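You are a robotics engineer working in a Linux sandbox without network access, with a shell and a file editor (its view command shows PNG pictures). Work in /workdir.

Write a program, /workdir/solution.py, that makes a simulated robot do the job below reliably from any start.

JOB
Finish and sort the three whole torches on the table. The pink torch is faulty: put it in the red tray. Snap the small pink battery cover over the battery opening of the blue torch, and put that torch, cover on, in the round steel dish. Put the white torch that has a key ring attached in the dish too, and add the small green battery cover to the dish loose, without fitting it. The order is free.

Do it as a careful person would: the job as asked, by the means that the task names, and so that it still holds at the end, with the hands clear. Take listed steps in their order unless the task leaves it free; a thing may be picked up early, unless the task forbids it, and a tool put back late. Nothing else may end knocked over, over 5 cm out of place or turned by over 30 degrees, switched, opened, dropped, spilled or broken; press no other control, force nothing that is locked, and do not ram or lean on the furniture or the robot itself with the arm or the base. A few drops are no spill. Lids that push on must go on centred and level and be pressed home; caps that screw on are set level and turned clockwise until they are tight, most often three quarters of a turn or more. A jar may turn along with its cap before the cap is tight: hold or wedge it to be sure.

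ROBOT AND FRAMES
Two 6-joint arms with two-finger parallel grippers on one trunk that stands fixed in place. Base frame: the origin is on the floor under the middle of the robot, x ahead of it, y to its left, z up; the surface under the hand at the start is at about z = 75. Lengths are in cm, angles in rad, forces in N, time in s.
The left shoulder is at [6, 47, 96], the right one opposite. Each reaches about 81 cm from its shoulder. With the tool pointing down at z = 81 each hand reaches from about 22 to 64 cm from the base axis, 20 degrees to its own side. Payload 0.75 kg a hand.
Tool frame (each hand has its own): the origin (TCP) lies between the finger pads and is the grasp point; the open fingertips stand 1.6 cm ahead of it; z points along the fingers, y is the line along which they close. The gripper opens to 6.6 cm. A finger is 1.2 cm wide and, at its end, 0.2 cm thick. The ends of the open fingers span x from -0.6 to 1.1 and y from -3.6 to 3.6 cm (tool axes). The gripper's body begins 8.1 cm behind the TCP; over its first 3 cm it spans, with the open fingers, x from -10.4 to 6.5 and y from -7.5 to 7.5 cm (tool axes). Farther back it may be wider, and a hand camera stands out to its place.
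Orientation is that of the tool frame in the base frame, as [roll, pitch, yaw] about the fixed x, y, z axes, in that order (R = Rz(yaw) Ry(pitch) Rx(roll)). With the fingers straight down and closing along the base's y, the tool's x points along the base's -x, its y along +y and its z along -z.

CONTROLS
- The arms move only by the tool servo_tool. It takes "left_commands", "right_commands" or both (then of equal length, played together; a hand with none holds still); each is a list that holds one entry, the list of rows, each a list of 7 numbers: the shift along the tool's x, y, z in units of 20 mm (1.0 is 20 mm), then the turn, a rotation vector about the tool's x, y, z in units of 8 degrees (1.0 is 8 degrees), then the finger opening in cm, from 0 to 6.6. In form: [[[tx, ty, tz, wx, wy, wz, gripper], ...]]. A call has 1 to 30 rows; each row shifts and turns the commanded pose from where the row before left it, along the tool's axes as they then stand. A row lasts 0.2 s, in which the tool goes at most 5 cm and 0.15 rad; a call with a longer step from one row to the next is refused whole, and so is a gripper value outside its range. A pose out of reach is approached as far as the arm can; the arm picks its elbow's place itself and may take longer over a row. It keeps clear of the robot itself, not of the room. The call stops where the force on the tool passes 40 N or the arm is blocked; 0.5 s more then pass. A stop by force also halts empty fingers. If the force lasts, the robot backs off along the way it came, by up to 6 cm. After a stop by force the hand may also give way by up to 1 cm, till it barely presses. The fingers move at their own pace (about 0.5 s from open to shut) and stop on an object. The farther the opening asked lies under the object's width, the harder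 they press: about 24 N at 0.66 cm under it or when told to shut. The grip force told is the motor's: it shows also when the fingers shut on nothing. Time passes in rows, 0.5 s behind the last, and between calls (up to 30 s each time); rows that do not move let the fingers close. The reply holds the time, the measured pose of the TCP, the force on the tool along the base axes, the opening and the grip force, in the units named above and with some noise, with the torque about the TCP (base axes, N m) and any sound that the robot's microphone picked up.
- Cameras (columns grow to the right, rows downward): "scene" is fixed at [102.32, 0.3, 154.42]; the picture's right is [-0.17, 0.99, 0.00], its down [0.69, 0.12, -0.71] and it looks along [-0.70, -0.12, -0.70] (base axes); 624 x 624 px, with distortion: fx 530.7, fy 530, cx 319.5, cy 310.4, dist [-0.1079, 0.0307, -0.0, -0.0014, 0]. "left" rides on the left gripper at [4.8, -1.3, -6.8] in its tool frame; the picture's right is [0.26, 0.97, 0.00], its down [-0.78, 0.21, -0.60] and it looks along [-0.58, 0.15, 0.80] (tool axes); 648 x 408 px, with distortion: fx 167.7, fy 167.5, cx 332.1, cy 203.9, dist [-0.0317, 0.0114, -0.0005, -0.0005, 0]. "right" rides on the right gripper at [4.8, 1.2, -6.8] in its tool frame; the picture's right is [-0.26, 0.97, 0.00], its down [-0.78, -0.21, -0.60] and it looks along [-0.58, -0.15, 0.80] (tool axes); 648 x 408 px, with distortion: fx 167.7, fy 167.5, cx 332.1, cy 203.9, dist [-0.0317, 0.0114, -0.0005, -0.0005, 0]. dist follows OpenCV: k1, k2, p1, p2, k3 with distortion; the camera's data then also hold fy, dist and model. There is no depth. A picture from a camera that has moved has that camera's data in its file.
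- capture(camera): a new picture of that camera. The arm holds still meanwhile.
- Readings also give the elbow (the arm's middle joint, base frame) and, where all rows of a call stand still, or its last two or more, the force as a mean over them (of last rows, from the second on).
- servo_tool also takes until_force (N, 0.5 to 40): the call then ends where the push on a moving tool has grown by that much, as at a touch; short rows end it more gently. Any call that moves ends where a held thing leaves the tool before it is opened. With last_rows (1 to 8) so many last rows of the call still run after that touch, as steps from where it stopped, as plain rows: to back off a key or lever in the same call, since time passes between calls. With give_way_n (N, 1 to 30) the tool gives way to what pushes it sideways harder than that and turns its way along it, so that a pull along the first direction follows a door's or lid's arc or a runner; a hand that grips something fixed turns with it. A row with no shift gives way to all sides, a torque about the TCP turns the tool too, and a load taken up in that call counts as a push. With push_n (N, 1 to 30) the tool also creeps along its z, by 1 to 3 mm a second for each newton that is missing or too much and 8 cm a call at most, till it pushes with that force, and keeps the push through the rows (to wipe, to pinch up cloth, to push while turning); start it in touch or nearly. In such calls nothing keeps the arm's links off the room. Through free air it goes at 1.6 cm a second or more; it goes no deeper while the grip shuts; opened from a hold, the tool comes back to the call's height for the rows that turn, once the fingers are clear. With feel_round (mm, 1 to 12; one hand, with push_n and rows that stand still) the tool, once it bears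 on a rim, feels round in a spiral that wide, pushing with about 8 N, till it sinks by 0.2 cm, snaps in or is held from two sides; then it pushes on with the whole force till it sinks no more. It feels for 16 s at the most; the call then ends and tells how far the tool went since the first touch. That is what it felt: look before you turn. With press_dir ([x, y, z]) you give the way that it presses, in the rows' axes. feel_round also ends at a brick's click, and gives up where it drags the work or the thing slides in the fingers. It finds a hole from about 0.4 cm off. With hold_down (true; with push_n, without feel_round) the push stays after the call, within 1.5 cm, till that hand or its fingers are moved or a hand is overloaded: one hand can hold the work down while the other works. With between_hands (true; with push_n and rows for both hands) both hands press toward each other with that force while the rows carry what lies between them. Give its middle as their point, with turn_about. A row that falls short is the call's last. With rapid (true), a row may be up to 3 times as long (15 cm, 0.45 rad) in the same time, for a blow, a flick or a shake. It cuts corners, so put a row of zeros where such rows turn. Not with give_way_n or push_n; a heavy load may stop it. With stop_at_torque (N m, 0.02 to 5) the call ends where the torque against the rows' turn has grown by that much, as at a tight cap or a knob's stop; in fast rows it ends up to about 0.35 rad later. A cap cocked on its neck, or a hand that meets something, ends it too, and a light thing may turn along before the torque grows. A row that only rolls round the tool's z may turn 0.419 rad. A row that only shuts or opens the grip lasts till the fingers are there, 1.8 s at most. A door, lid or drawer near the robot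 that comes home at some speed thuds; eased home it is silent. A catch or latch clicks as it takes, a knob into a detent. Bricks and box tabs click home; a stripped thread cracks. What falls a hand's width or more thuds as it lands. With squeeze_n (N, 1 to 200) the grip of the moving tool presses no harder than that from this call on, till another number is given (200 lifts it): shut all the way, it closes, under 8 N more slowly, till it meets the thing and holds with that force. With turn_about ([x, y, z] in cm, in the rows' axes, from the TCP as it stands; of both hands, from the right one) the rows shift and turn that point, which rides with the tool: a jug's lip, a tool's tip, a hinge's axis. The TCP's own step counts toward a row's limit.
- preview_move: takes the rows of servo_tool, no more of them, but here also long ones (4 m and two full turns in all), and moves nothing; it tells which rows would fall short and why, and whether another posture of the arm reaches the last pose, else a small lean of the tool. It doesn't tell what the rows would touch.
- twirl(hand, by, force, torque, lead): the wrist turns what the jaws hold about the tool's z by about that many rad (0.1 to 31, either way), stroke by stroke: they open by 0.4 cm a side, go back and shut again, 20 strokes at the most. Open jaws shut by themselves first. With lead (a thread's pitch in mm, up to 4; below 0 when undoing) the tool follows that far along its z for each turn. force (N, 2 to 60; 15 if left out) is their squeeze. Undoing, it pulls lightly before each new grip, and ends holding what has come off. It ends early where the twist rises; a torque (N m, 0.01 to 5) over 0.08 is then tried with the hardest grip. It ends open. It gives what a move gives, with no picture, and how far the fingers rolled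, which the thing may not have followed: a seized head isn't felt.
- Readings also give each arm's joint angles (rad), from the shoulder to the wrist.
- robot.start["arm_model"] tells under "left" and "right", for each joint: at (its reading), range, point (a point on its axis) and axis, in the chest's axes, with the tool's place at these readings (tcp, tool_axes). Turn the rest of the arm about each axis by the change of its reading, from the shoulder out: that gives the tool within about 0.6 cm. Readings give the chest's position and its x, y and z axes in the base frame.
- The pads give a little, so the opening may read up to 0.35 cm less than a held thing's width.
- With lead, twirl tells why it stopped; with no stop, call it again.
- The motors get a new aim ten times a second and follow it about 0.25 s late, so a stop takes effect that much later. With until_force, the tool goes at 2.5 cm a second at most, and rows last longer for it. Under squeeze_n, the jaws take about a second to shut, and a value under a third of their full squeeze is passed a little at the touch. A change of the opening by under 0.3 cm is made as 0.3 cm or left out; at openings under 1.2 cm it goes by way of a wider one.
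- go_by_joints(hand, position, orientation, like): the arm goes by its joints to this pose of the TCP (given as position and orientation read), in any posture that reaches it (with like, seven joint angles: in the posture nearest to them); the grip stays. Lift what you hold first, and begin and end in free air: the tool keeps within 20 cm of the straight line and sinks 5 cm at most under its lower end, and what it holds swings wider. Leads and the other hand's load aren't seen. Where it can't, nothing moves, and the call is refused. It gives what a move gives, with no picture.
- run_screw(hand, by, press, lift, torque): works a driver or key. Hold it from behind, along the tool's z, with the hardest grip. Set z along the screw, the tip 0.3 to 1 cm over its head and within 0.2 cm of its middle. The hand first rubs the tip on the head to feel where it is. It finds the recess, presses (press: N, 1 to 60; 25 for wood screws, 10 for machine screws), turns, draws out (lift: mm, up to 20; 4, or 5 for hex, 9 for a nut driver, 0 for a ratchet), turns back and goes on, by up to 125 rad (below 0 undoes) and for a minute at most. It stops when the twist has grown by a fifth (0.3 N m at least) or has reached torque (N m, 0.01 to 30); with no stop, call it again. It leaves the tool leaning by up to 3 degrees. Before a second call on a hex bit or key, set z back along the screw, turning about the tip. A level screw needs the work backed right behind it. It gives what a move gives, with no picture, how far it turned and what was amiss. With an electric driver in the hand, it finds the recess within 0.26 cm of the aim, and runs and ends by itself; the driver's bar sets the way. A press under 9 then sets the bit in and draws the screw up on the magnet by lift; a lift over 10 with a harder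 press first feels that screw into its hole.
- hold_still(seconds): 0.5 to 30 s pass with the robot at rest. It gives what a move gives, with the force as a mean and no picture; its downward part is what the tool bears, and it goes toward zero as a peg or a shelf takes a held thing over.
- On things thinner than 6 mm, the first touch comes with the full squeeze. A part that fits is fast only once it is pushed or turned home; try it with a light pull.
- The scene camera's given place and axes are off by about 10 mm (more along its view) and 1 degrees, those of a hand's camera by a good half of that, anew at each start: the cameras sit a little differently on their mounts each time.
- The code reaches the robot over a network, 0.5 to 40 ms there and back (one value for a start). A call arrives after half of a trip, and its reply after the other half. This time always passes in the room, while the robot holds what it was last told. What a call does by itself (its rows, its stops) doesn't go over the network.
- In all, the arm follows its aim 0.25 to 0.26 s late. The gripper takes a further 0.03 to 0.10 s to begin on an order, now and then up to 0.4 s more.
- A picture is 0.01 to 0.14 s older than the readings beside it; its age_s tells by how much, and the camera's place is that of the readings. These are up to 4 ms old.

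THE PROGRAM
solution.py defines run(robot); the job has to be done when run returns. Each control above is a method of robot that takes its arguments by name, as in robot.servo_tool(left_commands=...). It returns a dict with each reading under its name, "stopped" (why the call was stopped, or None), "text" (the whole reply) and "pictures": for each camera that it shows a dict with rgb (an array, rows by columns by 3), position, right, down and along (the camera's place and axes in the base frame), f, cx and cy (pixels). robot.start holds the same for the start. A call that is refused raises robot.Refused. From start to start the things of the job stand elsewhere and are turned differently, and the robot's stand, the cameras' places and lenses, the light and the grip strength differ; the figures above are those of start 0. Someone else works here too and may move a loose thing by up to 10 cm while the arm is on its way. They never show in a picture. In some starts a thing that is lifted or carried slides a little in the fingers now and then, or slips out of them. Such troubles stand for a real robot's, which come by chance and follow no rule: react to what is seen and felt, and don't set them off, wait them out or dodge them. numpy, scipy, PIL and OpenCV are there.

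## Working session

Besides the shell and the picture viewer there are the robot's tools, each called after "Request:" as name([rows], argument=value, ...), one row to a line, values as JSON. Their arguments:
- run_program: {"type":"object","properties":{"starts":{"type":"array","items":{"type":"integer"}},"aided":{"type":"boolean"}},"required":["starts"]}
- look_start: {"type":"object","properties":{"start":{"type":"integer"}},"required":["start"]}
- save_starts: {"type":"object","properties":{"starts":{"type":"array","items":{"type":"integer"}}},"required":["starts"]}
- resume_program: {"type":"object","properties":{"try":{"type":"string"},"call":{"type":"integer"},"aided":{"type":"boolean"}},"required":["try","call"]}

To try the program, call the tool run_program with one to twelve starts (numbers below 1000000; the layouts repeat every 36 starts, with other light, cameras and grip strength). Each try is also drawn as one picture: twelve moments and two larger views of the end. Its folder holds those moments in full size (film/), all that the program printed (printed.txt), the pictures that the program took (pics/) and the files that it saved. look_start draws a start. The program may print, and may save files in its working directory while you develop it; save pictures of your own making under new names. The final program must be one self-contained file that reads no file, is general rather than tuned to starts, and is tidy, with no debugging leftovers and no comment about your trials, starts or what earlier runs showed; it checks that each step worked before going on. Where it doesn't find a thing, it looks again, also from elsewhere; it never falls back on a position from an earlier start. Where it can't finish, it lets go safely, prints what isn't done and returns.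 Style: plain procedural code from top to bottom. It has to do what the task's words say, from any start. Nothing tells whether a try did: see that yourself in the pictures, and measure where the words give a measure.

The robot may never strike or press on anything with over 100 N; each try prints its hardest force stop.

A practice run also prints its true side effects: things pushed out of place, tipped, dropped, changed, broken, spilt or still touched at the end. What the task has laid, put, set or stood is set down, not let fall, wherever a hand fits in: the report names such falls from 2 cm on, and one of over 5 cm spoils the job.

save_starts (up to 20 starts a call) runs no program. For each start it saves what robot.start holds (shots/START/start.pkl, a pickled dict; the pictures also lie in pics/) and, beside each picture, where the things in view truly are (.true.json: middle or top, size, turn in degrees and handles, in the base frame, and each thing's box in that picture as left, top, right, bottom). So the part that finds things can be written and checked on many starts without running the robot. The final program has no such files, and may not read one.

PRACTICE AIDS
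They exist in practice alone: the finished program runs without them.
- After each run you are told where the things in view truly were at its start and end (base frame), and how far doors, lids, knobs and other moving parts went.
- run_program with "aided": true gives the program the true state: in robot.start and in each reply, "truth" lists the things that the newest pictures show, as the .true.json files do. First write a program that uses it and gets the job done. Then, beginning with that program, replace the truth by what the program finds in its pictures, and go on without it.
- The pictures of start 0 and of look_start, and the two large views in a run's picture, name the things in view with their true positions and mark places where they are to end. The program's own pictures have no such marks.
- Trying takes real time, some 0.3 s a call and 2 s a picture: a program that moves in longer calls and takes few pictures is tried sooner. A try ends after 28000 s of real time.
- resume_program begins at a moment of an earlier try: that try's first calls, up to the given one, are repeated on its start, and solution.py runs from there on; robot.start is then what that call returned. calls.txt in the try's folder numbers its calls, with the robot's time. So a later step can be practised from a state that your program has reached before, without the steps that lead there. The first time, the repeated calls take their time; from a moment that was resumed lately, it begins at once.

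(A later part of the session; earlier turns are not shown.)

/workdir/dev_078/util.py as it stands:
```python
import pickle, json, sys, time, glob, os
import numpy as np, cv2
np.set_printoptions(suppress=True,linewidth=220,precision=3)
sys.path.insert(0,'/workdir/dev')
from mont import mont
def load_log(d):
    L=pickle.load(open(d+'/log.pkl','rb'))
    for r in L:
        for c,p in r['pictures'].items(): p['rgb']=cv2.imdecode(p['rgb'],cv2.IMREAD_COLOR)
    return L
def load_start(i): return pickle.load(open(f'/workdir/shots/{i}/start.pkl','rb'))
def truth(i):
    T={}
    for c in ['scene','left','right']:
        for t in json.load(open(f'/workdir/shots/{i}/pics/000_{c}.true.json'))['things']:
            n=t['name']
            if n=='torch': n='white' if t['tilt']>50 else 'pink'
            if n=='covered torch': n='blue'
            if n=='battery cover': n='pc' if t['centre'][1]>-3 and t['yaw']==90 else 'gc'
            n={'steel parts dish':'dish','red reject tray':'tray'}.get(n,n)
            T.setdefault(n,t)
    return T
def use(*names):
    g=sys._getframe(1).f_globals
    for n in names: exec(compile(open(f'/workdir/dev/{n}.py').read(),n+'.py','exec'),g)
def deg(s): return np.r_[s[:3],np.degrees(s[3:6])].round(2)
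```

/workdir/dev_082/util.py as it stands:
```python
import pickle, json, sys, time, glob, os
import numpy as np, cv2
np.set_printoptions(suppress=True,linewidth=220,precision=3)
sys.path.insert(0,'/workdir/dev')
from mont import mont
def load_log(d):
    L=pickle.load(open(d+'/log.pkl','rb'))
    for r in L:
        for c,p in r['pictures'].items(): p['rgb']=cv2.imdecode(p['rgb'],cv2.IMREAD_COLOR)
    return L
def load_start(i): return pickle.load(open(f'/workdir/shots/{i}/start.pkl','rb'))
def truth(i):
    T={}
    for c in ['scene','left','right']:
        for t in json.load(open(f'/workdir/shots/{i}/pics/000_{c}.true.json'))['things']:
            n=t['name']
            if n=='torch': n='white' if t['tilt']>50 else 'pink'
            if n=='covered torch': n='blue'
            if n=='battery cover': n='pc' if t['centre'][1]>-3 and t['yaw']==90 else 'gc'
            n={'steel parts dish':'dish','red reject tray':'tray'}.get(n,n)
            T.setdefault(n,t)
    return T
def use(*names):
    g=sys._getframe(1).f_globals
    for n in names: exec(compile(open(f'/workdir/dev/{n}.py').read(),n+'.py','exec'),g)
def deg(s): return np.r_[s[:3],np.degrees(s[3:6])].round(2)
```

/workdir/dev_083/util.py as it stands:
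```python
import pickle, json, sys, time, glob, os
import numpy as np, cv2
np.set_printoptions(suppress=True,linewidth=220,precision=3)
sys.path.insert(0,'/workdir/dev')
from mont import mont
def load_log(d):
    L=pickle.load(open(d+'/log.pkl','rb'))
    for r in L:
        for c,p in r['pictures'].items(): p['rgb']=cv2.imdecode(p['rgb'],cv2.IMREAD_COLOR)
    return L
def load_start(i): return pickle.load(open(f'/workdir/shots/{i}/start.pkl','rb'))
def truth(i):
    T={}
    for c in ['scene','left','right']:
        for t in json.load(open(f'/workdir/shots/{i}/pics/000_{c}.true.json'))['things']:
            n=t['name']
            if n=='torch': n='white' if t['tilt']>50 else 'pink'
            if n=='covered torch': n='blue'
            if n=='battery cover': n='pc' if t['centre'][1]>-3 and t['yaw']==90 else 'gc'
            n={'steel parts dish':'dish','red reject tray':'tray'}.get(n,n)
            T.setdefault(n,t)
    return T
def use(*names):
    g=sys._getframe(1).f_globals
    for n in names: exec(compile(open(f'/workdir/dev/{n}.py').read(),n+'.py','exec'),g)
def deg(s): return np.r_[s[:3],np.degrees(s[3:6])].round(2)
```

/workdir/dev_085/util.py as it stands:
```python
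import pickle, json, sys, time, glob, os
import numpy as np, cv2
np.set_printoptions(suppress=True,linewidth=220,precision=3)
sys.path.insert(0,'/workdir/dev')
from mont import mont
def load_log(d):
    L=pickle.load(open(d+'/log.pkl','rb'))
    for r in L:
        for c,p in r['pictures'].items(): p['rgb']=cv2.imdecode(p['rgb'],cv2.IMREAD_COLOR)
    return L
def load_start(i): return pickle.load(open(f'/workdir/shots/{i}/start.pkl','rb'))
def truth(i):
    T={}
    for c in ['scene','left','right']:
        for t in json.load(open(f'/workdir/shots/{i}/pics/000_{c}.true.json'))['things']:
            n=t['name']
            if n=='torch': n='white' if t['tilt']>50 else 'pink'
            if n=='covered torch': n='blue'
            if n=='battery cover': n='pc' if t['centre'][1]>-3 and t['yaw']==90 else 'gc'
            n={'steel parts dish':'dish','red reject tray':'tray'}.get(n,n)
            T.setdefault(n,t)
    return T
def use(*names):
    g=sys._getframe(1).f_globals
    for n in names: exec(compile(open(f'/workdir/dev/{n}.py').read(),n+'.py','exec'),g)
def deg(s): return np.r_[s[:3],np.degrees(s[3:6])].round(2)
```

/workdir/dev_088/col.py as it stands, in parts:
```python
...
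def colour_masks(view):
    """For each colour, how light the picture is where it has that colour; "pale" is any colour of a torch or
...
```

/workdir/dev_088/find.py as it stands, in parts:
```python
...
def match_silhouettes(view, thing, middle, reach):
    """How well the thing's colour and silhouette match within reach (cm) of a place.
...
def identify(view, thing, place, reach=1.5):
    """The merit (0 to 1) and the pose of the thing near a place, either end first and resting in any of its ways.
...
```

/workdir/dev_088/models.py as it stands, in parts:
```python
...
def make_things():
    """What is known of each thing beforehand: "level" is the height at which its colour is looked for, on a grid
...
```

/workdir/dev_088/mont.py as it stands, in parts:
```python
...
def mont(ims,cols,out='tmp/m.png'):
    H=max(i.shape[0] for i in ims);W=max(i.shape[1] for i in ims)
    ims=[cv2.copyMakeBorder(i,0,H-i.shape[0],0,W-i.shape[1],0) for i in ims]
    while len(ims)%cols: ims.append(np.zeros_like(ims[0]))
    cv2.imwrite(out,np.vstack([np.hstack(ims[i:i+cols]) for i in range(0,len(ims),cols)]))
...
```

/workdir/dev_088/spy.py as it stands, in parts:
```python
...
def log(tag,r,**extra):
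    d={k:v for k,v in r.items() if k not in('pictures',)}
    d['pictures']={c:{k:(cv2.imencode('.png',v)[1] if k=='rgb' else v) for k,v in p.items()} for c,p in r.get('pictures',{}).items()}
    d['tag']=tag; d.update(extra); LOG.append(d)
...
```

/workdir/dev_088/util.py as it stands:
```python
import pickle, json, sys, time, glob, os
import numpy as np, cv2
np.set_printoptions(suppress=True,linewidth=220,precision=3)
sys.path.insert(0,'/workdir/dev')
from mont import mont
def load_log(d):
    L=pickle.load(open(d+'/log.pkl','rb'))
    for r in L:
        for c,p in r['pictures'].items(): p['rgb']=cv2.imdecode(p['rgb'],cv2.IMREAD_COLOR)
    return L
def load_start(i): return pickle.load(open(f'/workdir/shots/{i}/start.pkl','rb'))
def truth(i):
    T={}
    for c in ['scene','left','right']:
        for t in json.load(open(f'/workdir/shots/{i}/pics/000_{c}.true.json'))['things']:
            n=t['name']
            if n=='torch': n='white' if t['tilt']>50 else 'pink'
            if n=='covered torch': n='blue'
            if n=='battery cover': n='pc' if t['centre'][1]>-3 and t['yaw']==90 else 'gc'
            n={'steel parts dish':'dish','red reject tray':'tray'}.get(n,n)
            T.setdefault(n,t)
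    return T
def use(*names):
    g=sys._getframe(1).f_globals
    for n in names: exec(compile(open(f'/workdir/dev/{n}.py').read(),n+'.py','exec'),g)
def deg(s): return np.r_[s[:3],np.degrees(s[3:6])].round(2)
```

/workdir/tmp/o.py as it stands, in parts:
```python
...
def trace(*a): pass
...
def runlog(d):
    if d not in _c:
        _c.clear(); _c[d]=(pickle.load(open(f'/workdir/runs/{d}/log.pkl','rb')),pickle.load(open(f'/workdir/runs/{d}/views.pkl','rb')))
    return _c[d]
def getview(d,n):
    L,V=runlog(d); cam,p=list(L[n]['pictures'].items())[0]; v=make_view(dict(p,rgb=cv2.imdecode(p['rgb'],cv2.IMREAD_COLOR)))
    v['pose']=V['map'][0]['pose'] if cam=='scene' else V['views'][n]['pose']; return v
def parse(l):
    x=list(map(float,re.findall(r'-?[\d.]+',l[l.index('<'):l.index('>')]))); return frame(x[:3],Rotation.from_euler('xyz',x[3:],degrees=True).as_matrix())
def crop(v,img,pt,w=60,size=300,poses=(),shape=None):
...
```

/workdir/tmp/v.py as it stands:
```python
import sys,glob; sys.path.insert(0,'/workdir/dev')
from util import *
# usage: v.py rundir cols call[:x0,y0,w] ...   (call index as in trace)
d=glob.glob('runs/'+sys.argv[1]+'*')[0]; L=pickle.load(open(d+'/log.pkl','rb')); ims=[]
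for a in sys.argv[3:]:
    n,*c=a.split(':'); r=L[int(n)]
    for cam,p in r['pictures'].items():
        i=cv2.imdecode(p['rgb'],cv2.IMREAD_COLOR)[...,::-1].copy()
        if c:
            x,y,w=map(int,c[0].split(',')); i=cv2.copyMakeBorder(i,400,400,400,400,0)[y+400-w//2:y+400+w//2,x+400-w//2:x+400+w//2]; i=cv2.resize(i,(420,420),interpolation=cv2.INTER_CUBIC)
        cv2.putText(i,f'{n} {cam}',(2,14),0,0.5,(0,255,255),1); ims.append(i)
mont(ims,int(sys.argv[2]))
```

```bash
cd /workdir && cat dev/find.py dev/col.py
```

```text
# ---------------------------------------------------------------- finding things

def silhouette(shape, pose, eye, level, cell, half):
    """How a shape looks from the eye, drawn on a level in a grid of that cell size round the shape's origin."""
    image = np.zeros((2 * half + 1,) * 2, np.uint8)
    for shade, points in shape["parts"]:
        outward = carry(pose, points) - eye
        flat = (eye + outward * ((level - eye[2]) / outward[:, 2:]))[:, :2] - pose[:2, 3]
        hull = cv2.convexHull(np.int32((flat[:, ::-1] / cell + half) * 16))
        cv2.fillConvexPoly(image, hull, int(255 * shade), cv2.LINE_8, 4)
    return image.astype(np.float32) / 255


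def match_silhouettes(view, thing, middle, reach):
    """How well the thing's colour and silhouette match within reach (cm) of a place.
    Returns a grid of places, and the scores by way of resting, yaw and place."""
    masks, colour, cell = colour_masks(view), thing["colour"], thing["cell"]
    level, half = TABLE + thing["level"], int(0.5 * thing["length"] / cell) + 10
    count = np.int32(np.multiply(reach, [1, 1]) / cell) + half
    grid = level_grid(np.array(middle[:2]) - count * cell, 2 * count + 1, cell, level)
    pixels = project(view, grid)
    seen = np.float32(inside(view, pixels))
    own = sample(masks[colour], pixels) * seen
    image = own if colour in ("white", "pale", "red") else own + sample(masks["burnt"], pixels) * seen
    spot = (int(thing["length"] / 2 / cell),) * 2
    tinted = cv2.blur(own, spot) > 0.12 * cv2.blur(image, spot)
    disc = cv2.getStructuringElement(cv2.MORPH_ELLIPSE, (9, 9))
    scores = []
    for rest in thing["rests"]:
        for yaw in thing["yaws"]:
            pose = on_table(*middle[:2], yaw) @ rest
            drawn = silhouette(thing["shape"], pose, view["pose"][:3, 3], level, cell, half)
            near = cv2.dilate(np.float32(drawn > 0), disc)
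            near /= near.sum()
            drawn -= (drawn * near).sum()
            mean, square, product = (cv2.filter2D(source, -1, kernel) for source, kernel in
                                     ((image, near), (image ** 2, near), (image, drawn * near)))
            spread = np.sqrt((np.maximum(square - mean ** 2, 0) + 0.01) * (drawn ** 2 * near).sum())
            scores.append((tinted * product / spread)[half:-half, half:-half])
    grid = grid[half:-half, half:-half, :2]
    return grid, np.reshape(scores, (len(thing["rests"]), len(thing["yaws"]), *grid.shape[:2]))


def identify(view, thing, place, reach=1.5):
    """The merit (0 to 1) and the pose of the thing near a place, either end first and resting in any of its ways.
    Which side of a lying torch is up shows by the dark slot in its flank, and a cover's round end by its screw hole.
    A torch on its lens looks much the same from behind, and is taken to face the right hand."""
    grid, scores = match_silhouettes(view, thing, place, reach)
    yaws, found = thing["yaws"], []
    best_yaw = yaws[scores.max((0, 2, 3)).argmax()]
    for rest, by_yaw in zip(thing["rests"], scores):
        for end in (0, np.pi):
            options = by_yaw * (np.cos(yaws - best_yaw - end) > 0.8)[:, None, None]
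            k, i, j = np.unravel_index(options.argmax(), options.shape)
            if options[k, i, j] > max(scores.max() - 0.15, 0):
                pose, share = refit(view, thing, on_table(*grid[i, j], yaws[k]) @ rest)
                found.append(((options[k, i, j] + share) / 2, pose))
    merit, pose = max(found, key=lambda pair: pair[0], default=(0, None))
    if merit and is_lying(pose):
        side, red = np.sign(pose[2, 1]), view["rgb"][..., 0].astype(np.float32)
        if darkness(view, red, pose, [-1.1, 0.8 * side, -0.55], [-1.1, 0.8 * side, 0.7]) < 0:
            pose = refit(view, thing, on_table(*pose[:2, 3], heading(pose)) @ LYING[int(side > 0)])[0]
    elif merit and is_on_lens(pose) and pose[1, 2] > 0:
        pose = pose @ UPSIDE_DOWN
    elif merit and thing.get("flat") and not view.get("fixed"):
        holes = dips(cover_patch(view, pose, (1.9, 0.15), 0.25)).max(1)
        if holes[-16:-4].max() > holes[4:16].max() + 0.05:
            pose = refit(view, thing, nudged(pose, [0, 0, 0, 0, 0, np.pi]))[0]
    return merit, pose


def darkness(view, image, pose, here, there):
    """By what share one spot of a torch is darker than another."""
    spots = np.array([here, there])[:, None] + np.outer(np.linspace(-0.4, 0.4, 7), [1, 0, 0])
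    first, second = sample(image, project(view, carry(pose, spots))).mean(1)
    return 1 - first / (second + 1)


def cover_patch(view, pose, reach, level):
    """How light a cover is on a fine grid, which reaches so far along it (rows) and across it from its middle."""
    grid = level_grid(np.negative(reach), np.int32(np.round(np.multiply(reach, 40))) + 1, 0.05, level)
    pixels = project(view, carry(on_table(*pose[:2, 3], heading(pose)), grid))
    return sample(view["rgb"][..., 1].astype(np.float32) + 1, pixels)


def dips(profile):
    """By what share each value lies below the highest ones both before and after it."""
    return 1 - profile / np.minimum(np.maximum.accumulate(profile), np.maximum.accumulate(profile[::-1])[::-1])


def hollowness(view, pose):
    """By what share a cover is darker inside than along both its edges, as it is when it lies hollow side up."""
    return dips(cover_patch(view, pose, (0.8, 0.8), 0.35).mean(0))[8:-8].max()


def has_changed(before, view, thing):
    """Whether two pictures of the scene camera differ where a thing is, in a patch of a third of a cover or more."""
    grid = level_grid((-6, -6), (61, 61), 0.2, 0)
    near = np.linalg.norm(grid, axis=-1) < min(0.5 * thing["length"], 5.7)
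    pixels = project(view, grid + [*thing["pose"][:2, 3], TABLE + thing["level"]])
    first, second = (sample(cv2.blur(picture["rgb"].astype(np.float32), (3, 3)), pixels) for picture in (before, view))
    trace("  changed", thing["name"], round((np.abs(first - second).max(-1) > 25)[near].sum() * 0.2 ** 2, 1))
    return (np.abs(first - second).max(-1) > 25)[near].sum() * 0.2 ** 2 > 1.4


def refit(view, thing, pose):
    """A thing's pose on the table brought onto its outline, and the share of the outline that was found."""
    size = view["lens"][0, 0] / np.linalg.norm(view["pose"][:3, 3] - pose[:3, 3])
    tilt = 0.002 if thing.get("flat") else 0.02
    return fit_pose(thing["shape"], pose, view, thing["image"], [1, 1, 1.5 * tilt, tilt, tilt, 0.3],
                    (max(0.5 * size, 3), 3, 2, 2))


def stands_there(view, vessel):
    """Whether a picture shows enough of a vessel's rim where the vessel is believed to be."""
    pose, share = refit(view, vessel, vessel["pose"])
    trace("  stands", vessel["name"], round(share, 2), gap(vessel["pose"], pose)[:2])
    return share > vessel["rim share"] and distance(pose, vessel["pose"]) < 0.7


def search(view, thing, middle, reach):
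    """The likeliest poses of the thing within reach of a place, with their merits, best first."""
    grid, scores = match_silhouettes(view, thing, middle, reach)
    best, found = scores.max((0, 1)), []
    least = max(best.max() - 0.25, 0.45)
    while best.max() > least and len(found) < 4:
        place = grid[np.unravel_index(best.argmax(), best.shape)]
        best[np.linalg.norm(grid - place, axis=-1) < 0.7 * thing["length"]] = 0
        found.append(identify(view, thing, place))
    return sorted((pair for pair in found if pair[0] > 0.55), key=lambda pair: -pair[0])


# ---------------------------------------------------------------- colours

GROUND = np.array([56, 57, 63.0])           # the table's dark ground in neutral light
HUES = [("white", 240, 241, 239), ("white", 244, 244, 233), ("blue", 198, 228, 246), ("blue", 140, 180, 215),
        ("pink", 245, 211, 228), ("pink", 215, 160, 185), ("pink", 150, 90, 112),
        ("green", 140, 224, 166), ("green", 80, 165, 105), ("red", 232, 100, 88), ("red", 175, 50, 42),
        ("other", 240, 230, 192), ("other", 125, 105, 80), ("other", 100, 130, 205), ("other", 100, 170, 50),
        ("other", 100, 160, 160)]


def colour_cast(view):
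    """The tint of the picture, from the table's ground. A hand's camera sees it clear only above the fingers."""
    rgb = cv2.blur(view["rgb"].astype(np.float32), (3, 3))[:None if view.get("fixed") else 140]
    pixels = np.mgrid[:rgb.shape[0]:4, :rgb.shape[1]:4].reshape(2, -1)
    x, y, _ = on_level(view["pose"], rays(view, pixels[::-1].T), TABLE).T
    seen = rgb[tuple(pixels)][(x > 20) & (x < 70) & (np.abs(y) < 45)]
    if len(seen) < 100:
        return np.ones(3)
    coolness = (seen[:, 2] - seen[:, 0]) / (seen.sum(1) + 30)
    low, high = np.quantile(coolness, [0.7, 0.92])
    cast = np.median(seen[(coolness >= low) & (coolness <= high)], axis=0) / GROUND
    return cast / cast.mean()


def colour_masks(view):
    """For each colour, how light the picture is where it has that colour; "pale" is any colour of a torch or
    cover, and "burnt" too bright to tell."""
    if "masks" not in view:
        rgb = cv2.GaussianBlur(view["rgb"].astype(np.float32), (0, 0), 0.6) + 1
        cast, misses = colour_cast(view), []
        for _, *hue in HUES:
            hue = np.float32(hue * cast)
            expected = rgb[..., hue.argmin(), None] * (hue / hue.min())
            misses.append(np.log(np.minimum(expected, 255) / rgb).std(-1) + (expected[..., hue.argmax()] > 380))
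        misses[0] -= 0.004
        misses[1] -= 0.006
        names = np.array([hue[0] for hue in HUES])[np.argmin(misses, axis=0)]
        light = np.clip((rgb.max(-1) - 85) / 170, 0, 1)
        view["masks"] = {name: light * (names == name) for name in ("white", "blue", "pink", "green", "red", "other")}
        view["masks"]["pale"] = sum(view["masks"][name] for name in ("white", "blue", "pink", "green"))
        view["masks"]["burnt"] = view["masks"]["white"] * (rgb.max(-1) > 245)
    return view["masks"]
```

```bash
cd /workdir && python tmp/v.py 088_start2045 3 85 103 131 && cp tmp/m.png tmp/m1.png && python - <<'EOF'
import sys; sys.path.insert(0,'tmp')
from o import *
d='088_start2045'
ims=[]
L,V=runlog(d)
for n in (68,85,103,105,107,131,133,140,168,306):
    if L[n]['tag']!='capture': print(n,'no'); continue
    v=getview(d,n); im=crop(v,v['rgb'],[48.2,-26.5,76],w=(70 if 'scene' in L[n]['pictures'] else 130),size=320); cv2.putText(im,str(n),(2,14),0,0.5,(0,255,255),1); ims.append(im[...,::-1])
mont(ims,4)
EOF
```

```text
140 no
168 no
```

View /workdir/tmp/m.png

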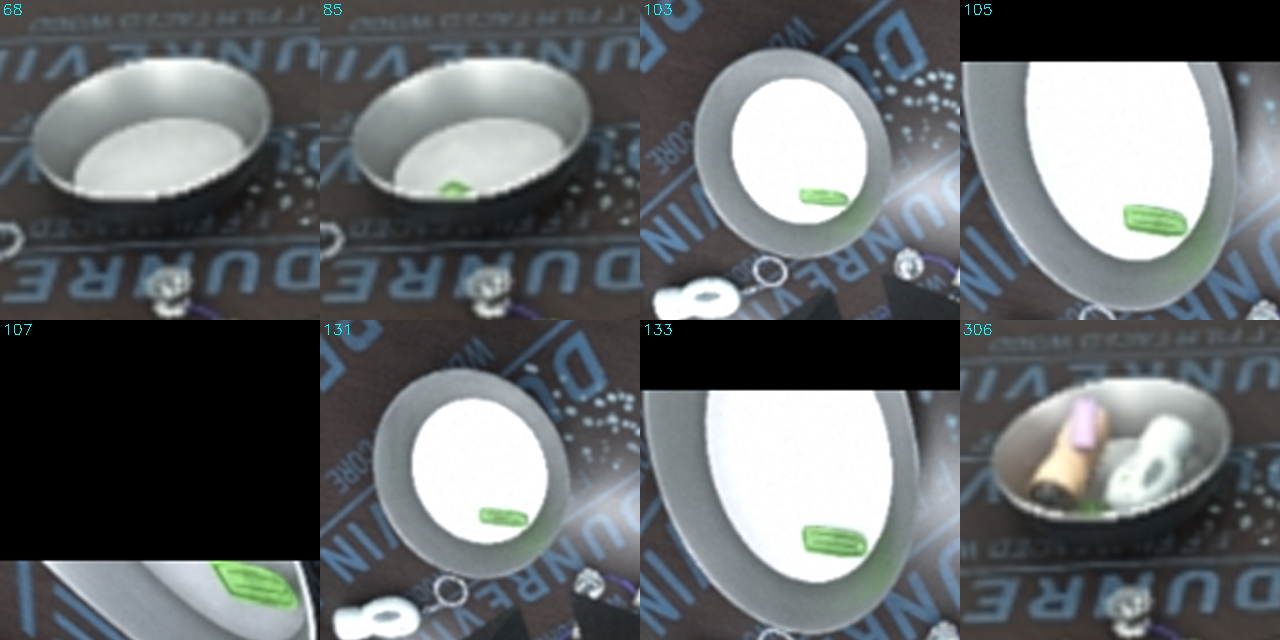

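```bash
cd /workdir && cat > tmp/g.py <<'EOF'
import sys; sys.path.insert(0,'tmp')
from o import *
T=make_things(); g=T['green cover']
def greenness(view): return view["rgb"].astype(np.float32) @ np.float32([-1,2,-1])
d='088_start2045'
for n in (103,105,107,131,133):
    v=getview(d,n); m=colour_masks(v)
    out=[]
    for burnt in (1,0):
        if not burnt: m['burnt']=m['burnt']*0
        grid,sc=match_silhouettes(v,g,(51.7,-25),2)
        out.append(round(sc.max(),2))
        for im in (bright_blue,greenness):
            me,p=identify(v,dict(g,image=im),(51.7,-25)); out.append((round(me,2)))
    print(n,out)
EOF
python tmp/g.py; sed -n 1,200p dev/shape.py; ls tmp/*.py
```

```text
103 [np.float32(0.49), np.float64(0.55), np.float64(0.6), np.float32(0.79), np.float64(0.61), np.float64(0.76)]
105 [np.float32(0.48), np.float64(0.52), np.float64(0.24), np.float32(0.79), np.float64(0.6), np.float64(0.81)]
107 [np.float32(0.76), np.float64(0.54), np.float64(0.67), np.float32(0.76), np.float64(0.54), np.float64(0.67)]
131 [np.float32(0.47), np.float64(0.57), np.float64(0.65), np.float32(0.77), np.float64(0.62), np.float64(0.78)]
133 [np.float32(0.5), np.float64(0.51), np.float64(0.25), np.float32(0.76), np.float64(0.56), np.float64(0.88)]


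# ---------------------------------------------------------------- shapes and their outlines in a picture

def make_shape(sections, squareness, window=()):
    """A body given by its cross-sections (x, half width, bottom, top), and the corners of a dark window in it."""
    sections = np.array(sections, float)
    arc = np.r_[0, np.cumsum(np.linalg.norm(np.diff(sections, axis=0), axis=1))]
    x, half, bottom, top = PchipInterpolator(arc, sections)(np.linspace(0, arc[-1], 48)).T[:, :, None]
    around = np.arange(-1, 34) * np.pi / 16
    cos, sin = (np.sign(c) * np.abs(c) ** (2 / squareness) for c in (np.cos(around), np.sin(around)))
    points = np.stack([x + 0 * cos, half * cos, (top + bottom) / 2 + (top - bottom) / 2 * sin], -1)
    normals = np.cross(np.gradient(points, axis=1), np.gradient(points, axis=0))
    points, normals = points[:, 1:-1], normals[:, 1:-1]
    normals /= np.linalg.norm(normals, axis=-1, keepdims=True) + 1e-12
    ends = np.ones_like(normals[:1]) * [1, 0, 0]
    return {"points": np.vstack([points[:1], points, points[-1:]]), "normals": np.vstack([-ends, normals, ends]),
            "window": along_edges([*window, *window[:1]], 0.07), "skin": points[np.r_[0:47:3, 47], ::2].reshape(-1, 3),
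            "parts": [(1.0, points[np.r_[first:min(first + 6, 47):2, min(first + 6, 47)], ::2].reshape(-1, 3))
                      for first in range(0, 47, 6)]}


def make_vessel(rim, floor, wall_shade):
    """An open vessel given by the corners of its rim and of its floor, anticlockwise from above."""
    rings = np.linspace(floor, rim, 8)
    count = int(np.linalg.norm(rings[-1, 1] - rings[-1, 0]) / 0.4) + 1
    skin = np.linspace(rings, np.roll(rings, 1, axis=1), count, endpoint=False)
    return {"points": np.zeros((0, 0, 3)), "normals": np.zeros((0, 0, 3)), "window": along_edges([*rim, rim[0]], 0.4),
            "skin": skin.reshape(-1, 3), "mouth": np.vstack([skin[:, -1].reshape(-1, 3) * [part, part, 1]
                                                             for part in np.arange(0.1, 1, 0.15)]),
            "parts": [(wall_shade, rings[-1]), (1.0, rings[0])], "floor": np.float32(floor)[:, :2].copy()}


def along_edges(corners, spacing):
    """Points along a chain of straight edges, clear of the corners, each with the edge's direction."""
    found = [np.zeros((0, 6))]
    for first, second in zip(np.array(corners), np.array(corners)[1:]):
        length = np.linalg.norm(second - first)
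        parts = np.linspace(0.2, 0.8, int(0.6 * length / spacing) + 2)[:, None]
        found.append(np.c_[first + parts * (second - first), np.ones_like(parts) * (second - first) / length])
    return np.vstack(found)


def outline(shape, pose, view):
    """The edges of a shape, in its own frame, as the camera sees them: points and directions."""
    eye = carry(inv(pose), view["pose"][:3, 3])
    facing = ((shape["points"] - eye) * shape["normals"]).sum(-1)
    both, found = np.concatenate([shape["points"], shape["normals"]], -1), []
    for here, there in ((np.s_[:-1], np.s_[1:]), (np.s_[:, :-1], np.s_[:, 1:])):
        turning = facing[here] * facing[there] < 0
        part = (facing[here] / (facing[here] - facing[there] + 1e-12))[turning][:, None]
        found.append(both[here][turning] * (1 - part) + both[there][turning] * part)
    found = np.vstack(found)
    along = np.cross(found[:, 3:], found[:, :3] - eye)
    along /= np.linalg.norm(along, axis=1, keepdims=True) + 1e-9
    toward = eye - shape["window"][:, :3]
    in_view = toward[:, 2] > 0.35 * np.linalg.norm(toward, axis=1)
    return np.vstack([np.c_[found[:, :3], along], shape["window"][in_view]])


def edge_pixels(view, pose, edges):
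    """Pixels of edge points, and the directions in the picture that lead off the thing."""
    pixels = project(view, carry(pose, edges[:, :3]))
    along = project(view, carry(pose, edges[:, :3] + 0.02 * edges[:, 3:])) - pixels
    along /= np.linalg.norm(along, axis=1, keepdims=True) + 1e-9
    return pixels, np.c_[-along[:, 1], along[:, 0]]


def fit_pose(shape, pose, view, image_of, slack, reaches=(6, 3, 2, 2)):
    """Moves a shape, within its slack, onto the edges at which image_of(view) falls off.
    Returns the pose and the share of the outline that was found."""
    start, step, slack, image = pose, np.zeros(6), np.array(slack, float), -image_of(view)
    for reach in reaches:
        edges = outline(shape, pose, view)
        pixels, normals = edge_pixels(view, pose, edges)
        offsets, strength = steepest_rise(image, pixels, normals, reach)
        clear = (strength > 7) & inside(view, pixels, 3)
        points, seen, normals = edges[clear, :3], (pixels + normals * offsets[:, None])[clear], normals[clear]

        def misses(step):
            return ((project(view, carry(nudged(start, step), points)) - seen) * normals).sum(1)

        step = least_squares(lambda step: np.r_[robust(misses(step)[:, None], 0.2 * reach) / 2, step / slack],
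                             step, x_scale=[1, 1, 1, .3, .3, .3], method="lm").x
        pose = nudged(start, step)
    return pose, (np.abs(misses(step)) < 0.8).sum() / max(len(edges), 1)
tmp/a.py
tmp/b.py
tmp/c.py
tmp/c1.py
tmp/c2.py
tmp/c3.py
tmp/c4.py
tmp/c5.py
tmp/c6.py
tmp/c7.py
tmp/c8.py
tmp/clear.py
tmp/d.py
tmp/d1.py
tmp/d2.py
tmp/d3.py
tmp/d4.py
tmp/dip.py
tmp/e.py
tmp/e1.py
tmp/ed.py
tmp/f.py
tmp/fin.py
tmp/g.py
tmp/g1.py
tmp/g2.py
tmp/g3.py
tmp/h.py
tmp/h1.py
tmp/i.py
tmp/jp.py
tmp/k1.py
tmp/l.py
tmp/l1.py
tmp/mer.py
tmp/o.py
tmp/p1.py
tmp/p2.py
tmp/p3.py
tmp/p4.py
tmp/p5.py
tmp/p6.py
tmp/p7.py
tmp/path.py
tmp/q.py
tmp/s1.py
tmp/s2.py
tmp/s3.py
tmp/sub.py
tmp/v.py
```

```bash
cd /workdir && cat > tmp/g.py <<'EOF'
import sys; sys.path.insert(0,'tmp')
from o import *
from multiprocessing import Pool
T=make_things(); g=T['green cover']
def greenness(view): return view["rgb"].astype(np.float32) @ np.float32([-1,2,-1])
def one(d):
    out=[]
    try: runlog(d)
    except Exception: return out
    for l in open(f'runs/{d}/trace.txt'):
        if ('sight green cover 0' in l and not out) or 'confirm green cover' in l:
            n=int(l.split()[0])
            try: v=getview(d,n)
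            except Exception: continue
            p=parse(l); m=colour_masks(v)
            a=identify(v,g,p[:2,3])[0]; m['burnt']=m['burnt']*0
            b=identify(v,g,p[:2,3])[0]; c=identify(v,dict(g,image=greenness),p[:2,3])[0]
            out.append(('scene' if 'sight' in l else 'hand',d,n,a,b,c))
    return out
ds=[x.split('/')[-1] for x in sorted(glob.glob('runs/08[0-8]_*'))]
with Pool(8) as P: R=sum(P.map(one,ds),[])
for k in('scene','hand'):
    A=np.array([r[3:] for r in R if r[0]==k]); print(k,len(A),np.quantile(A,[0,.05,.5],axis=0).round(2).T.tolist())
    print([ (r[1],r[2],*np.round(r[3:],2).tolist()) for r in R if r[0]==k and r[4]<r[3]-0.03])
EOF
python tmp/g.py; nproc
```

```text
scene 59 [[0.67, 0.85, 0.91], [0.67, 0.85, 0.91], [0.67, 0.9, 0.92]]
[]
hand 88 [[0.68, 0.71, 0.87], [0.68, 0.71, 0.87], [0.8, 0.9, 0.91]]
[]
2
```

```bash
cd /workdir && awk '$1>=34 && $1<=112' runs/088_start2046/trace.txt | grep -v "changed .* 0.0" | cut -c1-210 | head -50; python - <<'EOF'
import pickle,numpy as np
L=pickle.load(open('/workdir/runs/088_start2046/log.pkl','rb'))
for n in range(54,70):
    r=L[n]
    if 'left_position' in r: print(n,r['tag'],list(r['args'])[0],'L',r['left_position'],np.round(r['left_joint angles'],2),'R',r['right_position'],np.round(r['right_joint angles'],2))
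    else: print(n,r['tag'],r['args'])
EOF
```

```text
34 confirm pink torch 0.9 [205] <[47.96  2.4  76.48] [   1.    7. -122.]>
34 pick left pink torch (180, 15, 15, 2.2750000000000004) 2.67
37  near True [145] 0.92 <[47.96  2.38 76.47] [   2.    7. -122.]>
40  near True [56, 51] 0.81 <[47.96  2.39 76.47] [   2.    7. -122.]>
43  at [-0.06  0.02  0.05  0.1   0.2   0.2 ] [ 5.9 -6.4 -1.7]
44  shut 2.41 2.67 [-0.03 -0.   -0.06  0.    0.   -0.  ]
44 put in pink torch <[39.54 37.31 78.02] [164.  14. 161.]>
47   stands tray 0.52 [0.1  0.06]
48   stands tray 0.48 [-0.05 -0.01]
51   sight tray
53   sight tray
55   sight tray
57   sight tray
59   sight tray
60   sight tray
61 !! right hand out of reach, approached as far as the arm can: row 11 (row 11: the arm would meet the other arm; short by 0.4 cm and 0.0 rad)
62   sight tray
63 !! right hand out of reach, approached as far as the arm can: row 2 (row 2: the arm would meet the other arm; short by 0.5 cm and 0.017 rad) | the left forearm leant on something, up to 4 N
64 !! right hand out of reach, approached as far as the arm can: row 1 (row 1: the arm would meet the other arm; short by 1.0 cm and 0.017 rad)
64 set down pink torch <[47.96  2.39 76.47] [   2.    7. -122.]>
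65 !! left hand out of reach, approached as far as the arm can: row 2 (row 2: the arm would meet the other arm; short by 0.7 cm and 0.07 rad)
70 !! left hand out of reach, approached as far as the arm can: row 3 (row 3: the arm would meet the other arm; short by 0.7 cm and 0.0 rad) | the left wrist leant on something, up to 4 N
71 !! left hand out of reach, approached as far as the arm can: row 1 (row 1: the arm would meet the other arm; short by 2.9 cm and 0.017 rad)
72 !! left hand out of reach, approached as far as the arm can: row 1 (row 1: the arm would meet the other arm; short by 2.4 cm and 0.017 rad)
73 !! left hand out of reach, approached as far as the arm can: row 1 (row 1: the arm would meet the other arm; short by 1.0 cm and 0.017 rad)
74 !! right hand out of reach, approached as far as the arm can: row 3 (row 3: the arm would meet the other arm; short by 0.9 cm and 0.017 rad) | the left wrist leant on something, up to 6 N
75 !! right hand out of reach, approached as far as the arm can: row 1 (row 1: the arm would meet the other arm; short by 1.2 cm and 0.035 rad)
76   changed dish 48.3
76   sight dish 0.86 <[ 43.95 -17.18  75.  ] [ -1.   0. -11.]>
76   sight tray
76   sight pink torch 0.82 <[31.05 -0.42 76.5 ] [ -0.   7. -14.]>
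76   changed pink torch 25.4
76   changed blue torch 21.2
76   sight blue torch 0.6 <[21.6  -1.81 76.2 ] [97.  0. 68.]>
77 !! left hand out of reach, approached as far as the arm can: row 1 (row 1: the arm would meet the other arm; short by 2.3 cm and 0.017 rad)
78 !! left hand out of reach, approached as far as the arm can: row 1 (row 1: the arm would meet the other arm; short by 1.0 cm and 0.017 rad)
79 !! right hand out of reach, approached as far as the arm can: row 2 (row 2: the arm would meet the other arm; short by 0.9 cm and 0.017 rad)
80 !! right hand out of reach, approached as far as the arm can: row 1 (row 1: the arm would meet the other arm; short by 1.3 cm and 0.035 rad)
81   sight tray
82 !! left hand out of reach, approached as far as the arm can: row 1 (row 1: the arm would meet the other arm; short by 1.0 cm and 0.017 rad)
83   sight tray
84 !! left hand out of reach, approached as far as the arm can: row 1 (row 1: the arm would meet the other arm; short by 1.3 cm and 0.017 rad)
85   sight tray
86 !! left hand out of reach, approached as far as the arm can: row 1 (row 1: the arm would meet the other arm; short by 1.7 cm and 0.017 rad)
87   sight tray
88 !! left hand out of reach, approached as far as the arm can: row 1 (row 1: the arm would meet the other arm; short by 2.8 cm and 0.035 rad)
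89   sight tray
90   sight tray
91 !! left hand out of reach, approached as far as the arm can: row 1 (row 1: the arm would meet the other arm; short by 1.4 cm and 0.035 rad)
92   sight tray
54 servo_tool right_commands L [32.42, -2.62, 83.45] [ 1.22  0.93  0.    0.88 -0.41  1.4   0.87] R [45.93, -21.44, 98.17] [0.57 0.38 0.   1.3  0.   1.41 0.01]
55 capture {'camera': 'right'}
56 servo_tool right_commands L [32.41, -2.63, 83.46] [ 1.22  0.93  0.    0.88 -0.42  1.4   0.87] R [48.41, -19.75, 97.9] [ 0.67  0.28  0.    1.53 -0.3   0.98  0.24]
57 capture {'camera': 'right'}
58 servo_tool right_commands L [32.41, -2.64, 83.46] [ 1.22  0.93  0.    0.88 -0.42  1.4   0.87] R [48.23, -3.53, 99.36] [ 0.91  0.74  0.    0.71 -0.33  1.38  0.36]
59 capture {'camera': 'right'}
60 capture {'camera': 'right'}
61 servo_tool right_commands L [32.09, -2.81, 83.43] [ 1.23  0.93  0.    0.88 -0.41  1.4   0.86] R [32.63, -4.88, 98.9] [ 1.04  0.46  0.    1.16 -0.08  1.46  0.49]
62 capture {'camera': 'right'}
63 servo_tool right_commands L [31.94, -2.89, 83.44] [ 1.23  0.93  0.    0.88 -0.42  1.4   0.87] R [32.04, -5.35, 99.16] [ 1.04  0.44  0.    1.19 -0.07  1.46  0.52]
64 servo_tool right_commands L [31.9, -2.92, 83.45] [ 1.23  0.93  0.    0.88 -0.42  1.4   0.87] R [31.98, -5.5, 99.24] [ 1.04  0.43  0.    1.2  -0.06  1.45  0.52]
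65 servo_tool left_commands L [31.9, -2.92, 83.45] [ 1.23  0.93  0.    0.88 -0.42  1.4   0.87] R [31.98, -5.51, 99.25] [ 1.04  0.42  0.    1.2  -0.06  1.45  0.52]
66 servo_tool left_commands L [32.6, -2.48, 78.21] [ 1.22  1.01  0.    0.92 -0.44  1.3   0.92] R [31.9, -5.5, 99.3] [ 1.04  0.42  0.    1.2  -0.06  1.45  0.51]
67 servo_tool left_commands L [33.07, -2.16, 78.04] [ 1.21  1.01  0.    0.92 -0.43  1.3   0.92] R [31.88, -5.51, 99.32] [ 1.04  0.42  0.    1.21 -0.06  1.45  0.51]
68 servo_tool left_commands L [33.17, -2.16, 77.96] [ 1.21  1.01  0.    0.92 -0.42  1.29  0.92] R [31.89, -5.53, 99.35] [ 1.04  0.42  0.    1.21 -0.06  1.45  0.51]
69 servo_tool left_commands L [33.11, -2.12, 77.97] [ 1.21  1.01  0.    0.92 -0.42  1.29  0.91] R [31.9, -5.54, 99.37] [ 1.04  0.42  0.    1.21 -0.06  1.45  0.51]
```

```bash
cd /workdir && head -12 runs/088_start2046/trace.txt | cut -c1-200; awk '$1>=92 && $1<=258' runs/088_start2046/trace.txt | grep -vE "changed|out of reach|sight tray$" | cut -c1-160 | head -40; python tmp/v.py 088_start2046 3 47 48 51 76
```

```text
7 calibrate left 1.0
19 calibrate right 0.87
26 map 7
27   sight dish 0.83 <[ 43.95 -17.16  75.  ] [ -1.   0. -12.]>
27   sight tray
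27   sight pink torch 0.87 <[47.86  2.35 76.5 ] [  -0.    8. -123.]>
27   sight white torch 0.85 <[ 64.61 -22.66  76.2 ] [-97.   0. -69.]> 0.56 [ 52.03 -50.69]
27   sight blue torch 0.77 <[21.65 -3.12 76.5 ] [  -0.    7. -103.]>
27   sight pink cover 0.92 <[34.97  9.88 75.  ] [-0. -0. 90.]>
27   sight green cover 0.9 <[ 38.6  -31.29  75.  ] [  -0.   -0. -162.]>
28   sight tray
30   sight tray 0.81 <[37.67 38.06 74.99] [-1. -0. 18.]>
107 SORTED pink torch False False
128 !! the left wrist leant on something, up to 14 N
143   sight pink torch 0.83 <[31.05 -0.42 76.5 ] [ -0.   7. -14.]>
143   sight blue torch 0.64 <[21.66 -3.19 76.5 ] [  -0.    7. -102.]>
164 !! the left forearm leant on something, up to 6 N
174 SORTED pink torch False False
210   sight pink torch 0.83 <[31.05 -0.42 76.5 ] [ -0.   7. -14.]>
210   sight blue torch 0.65 <[21.23 -3.68 76.2 ] [ -98.   -0. -101.]>
231 !! the left forearm leant on something, up to 7 N
241 SORTED pink torch False False
241 reach green cover 0.3 0.3
246 !! the left forearm leant on something, up to 5 N
252   sight dish 0.85 <[ 43.95 -17.16  75.  ] [ -1.   0. -11.]>
252   sight blue torch 0.75 <[21.67 -3.11 76.5 ] [  -0.    7. -103.]>
252   sight green cover 0.89 <[ 38.44 -31.35  75.  ] [ 0.  0. 17.]>
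252 SORTED green cover False False
252 reach green cover 0.3 0.3
256 confirm green cover 0.75 [257] <[ 38.69 -31.21  75.  ] [  -0.   -0. -165.]>
258 confirm green cover 0.8 [243] <[ 38.59 -31.22  75.  ] [  -0.   -0. -164.]>
258 pick right green cover (0, -12, 0, -0.2) 1.27
```

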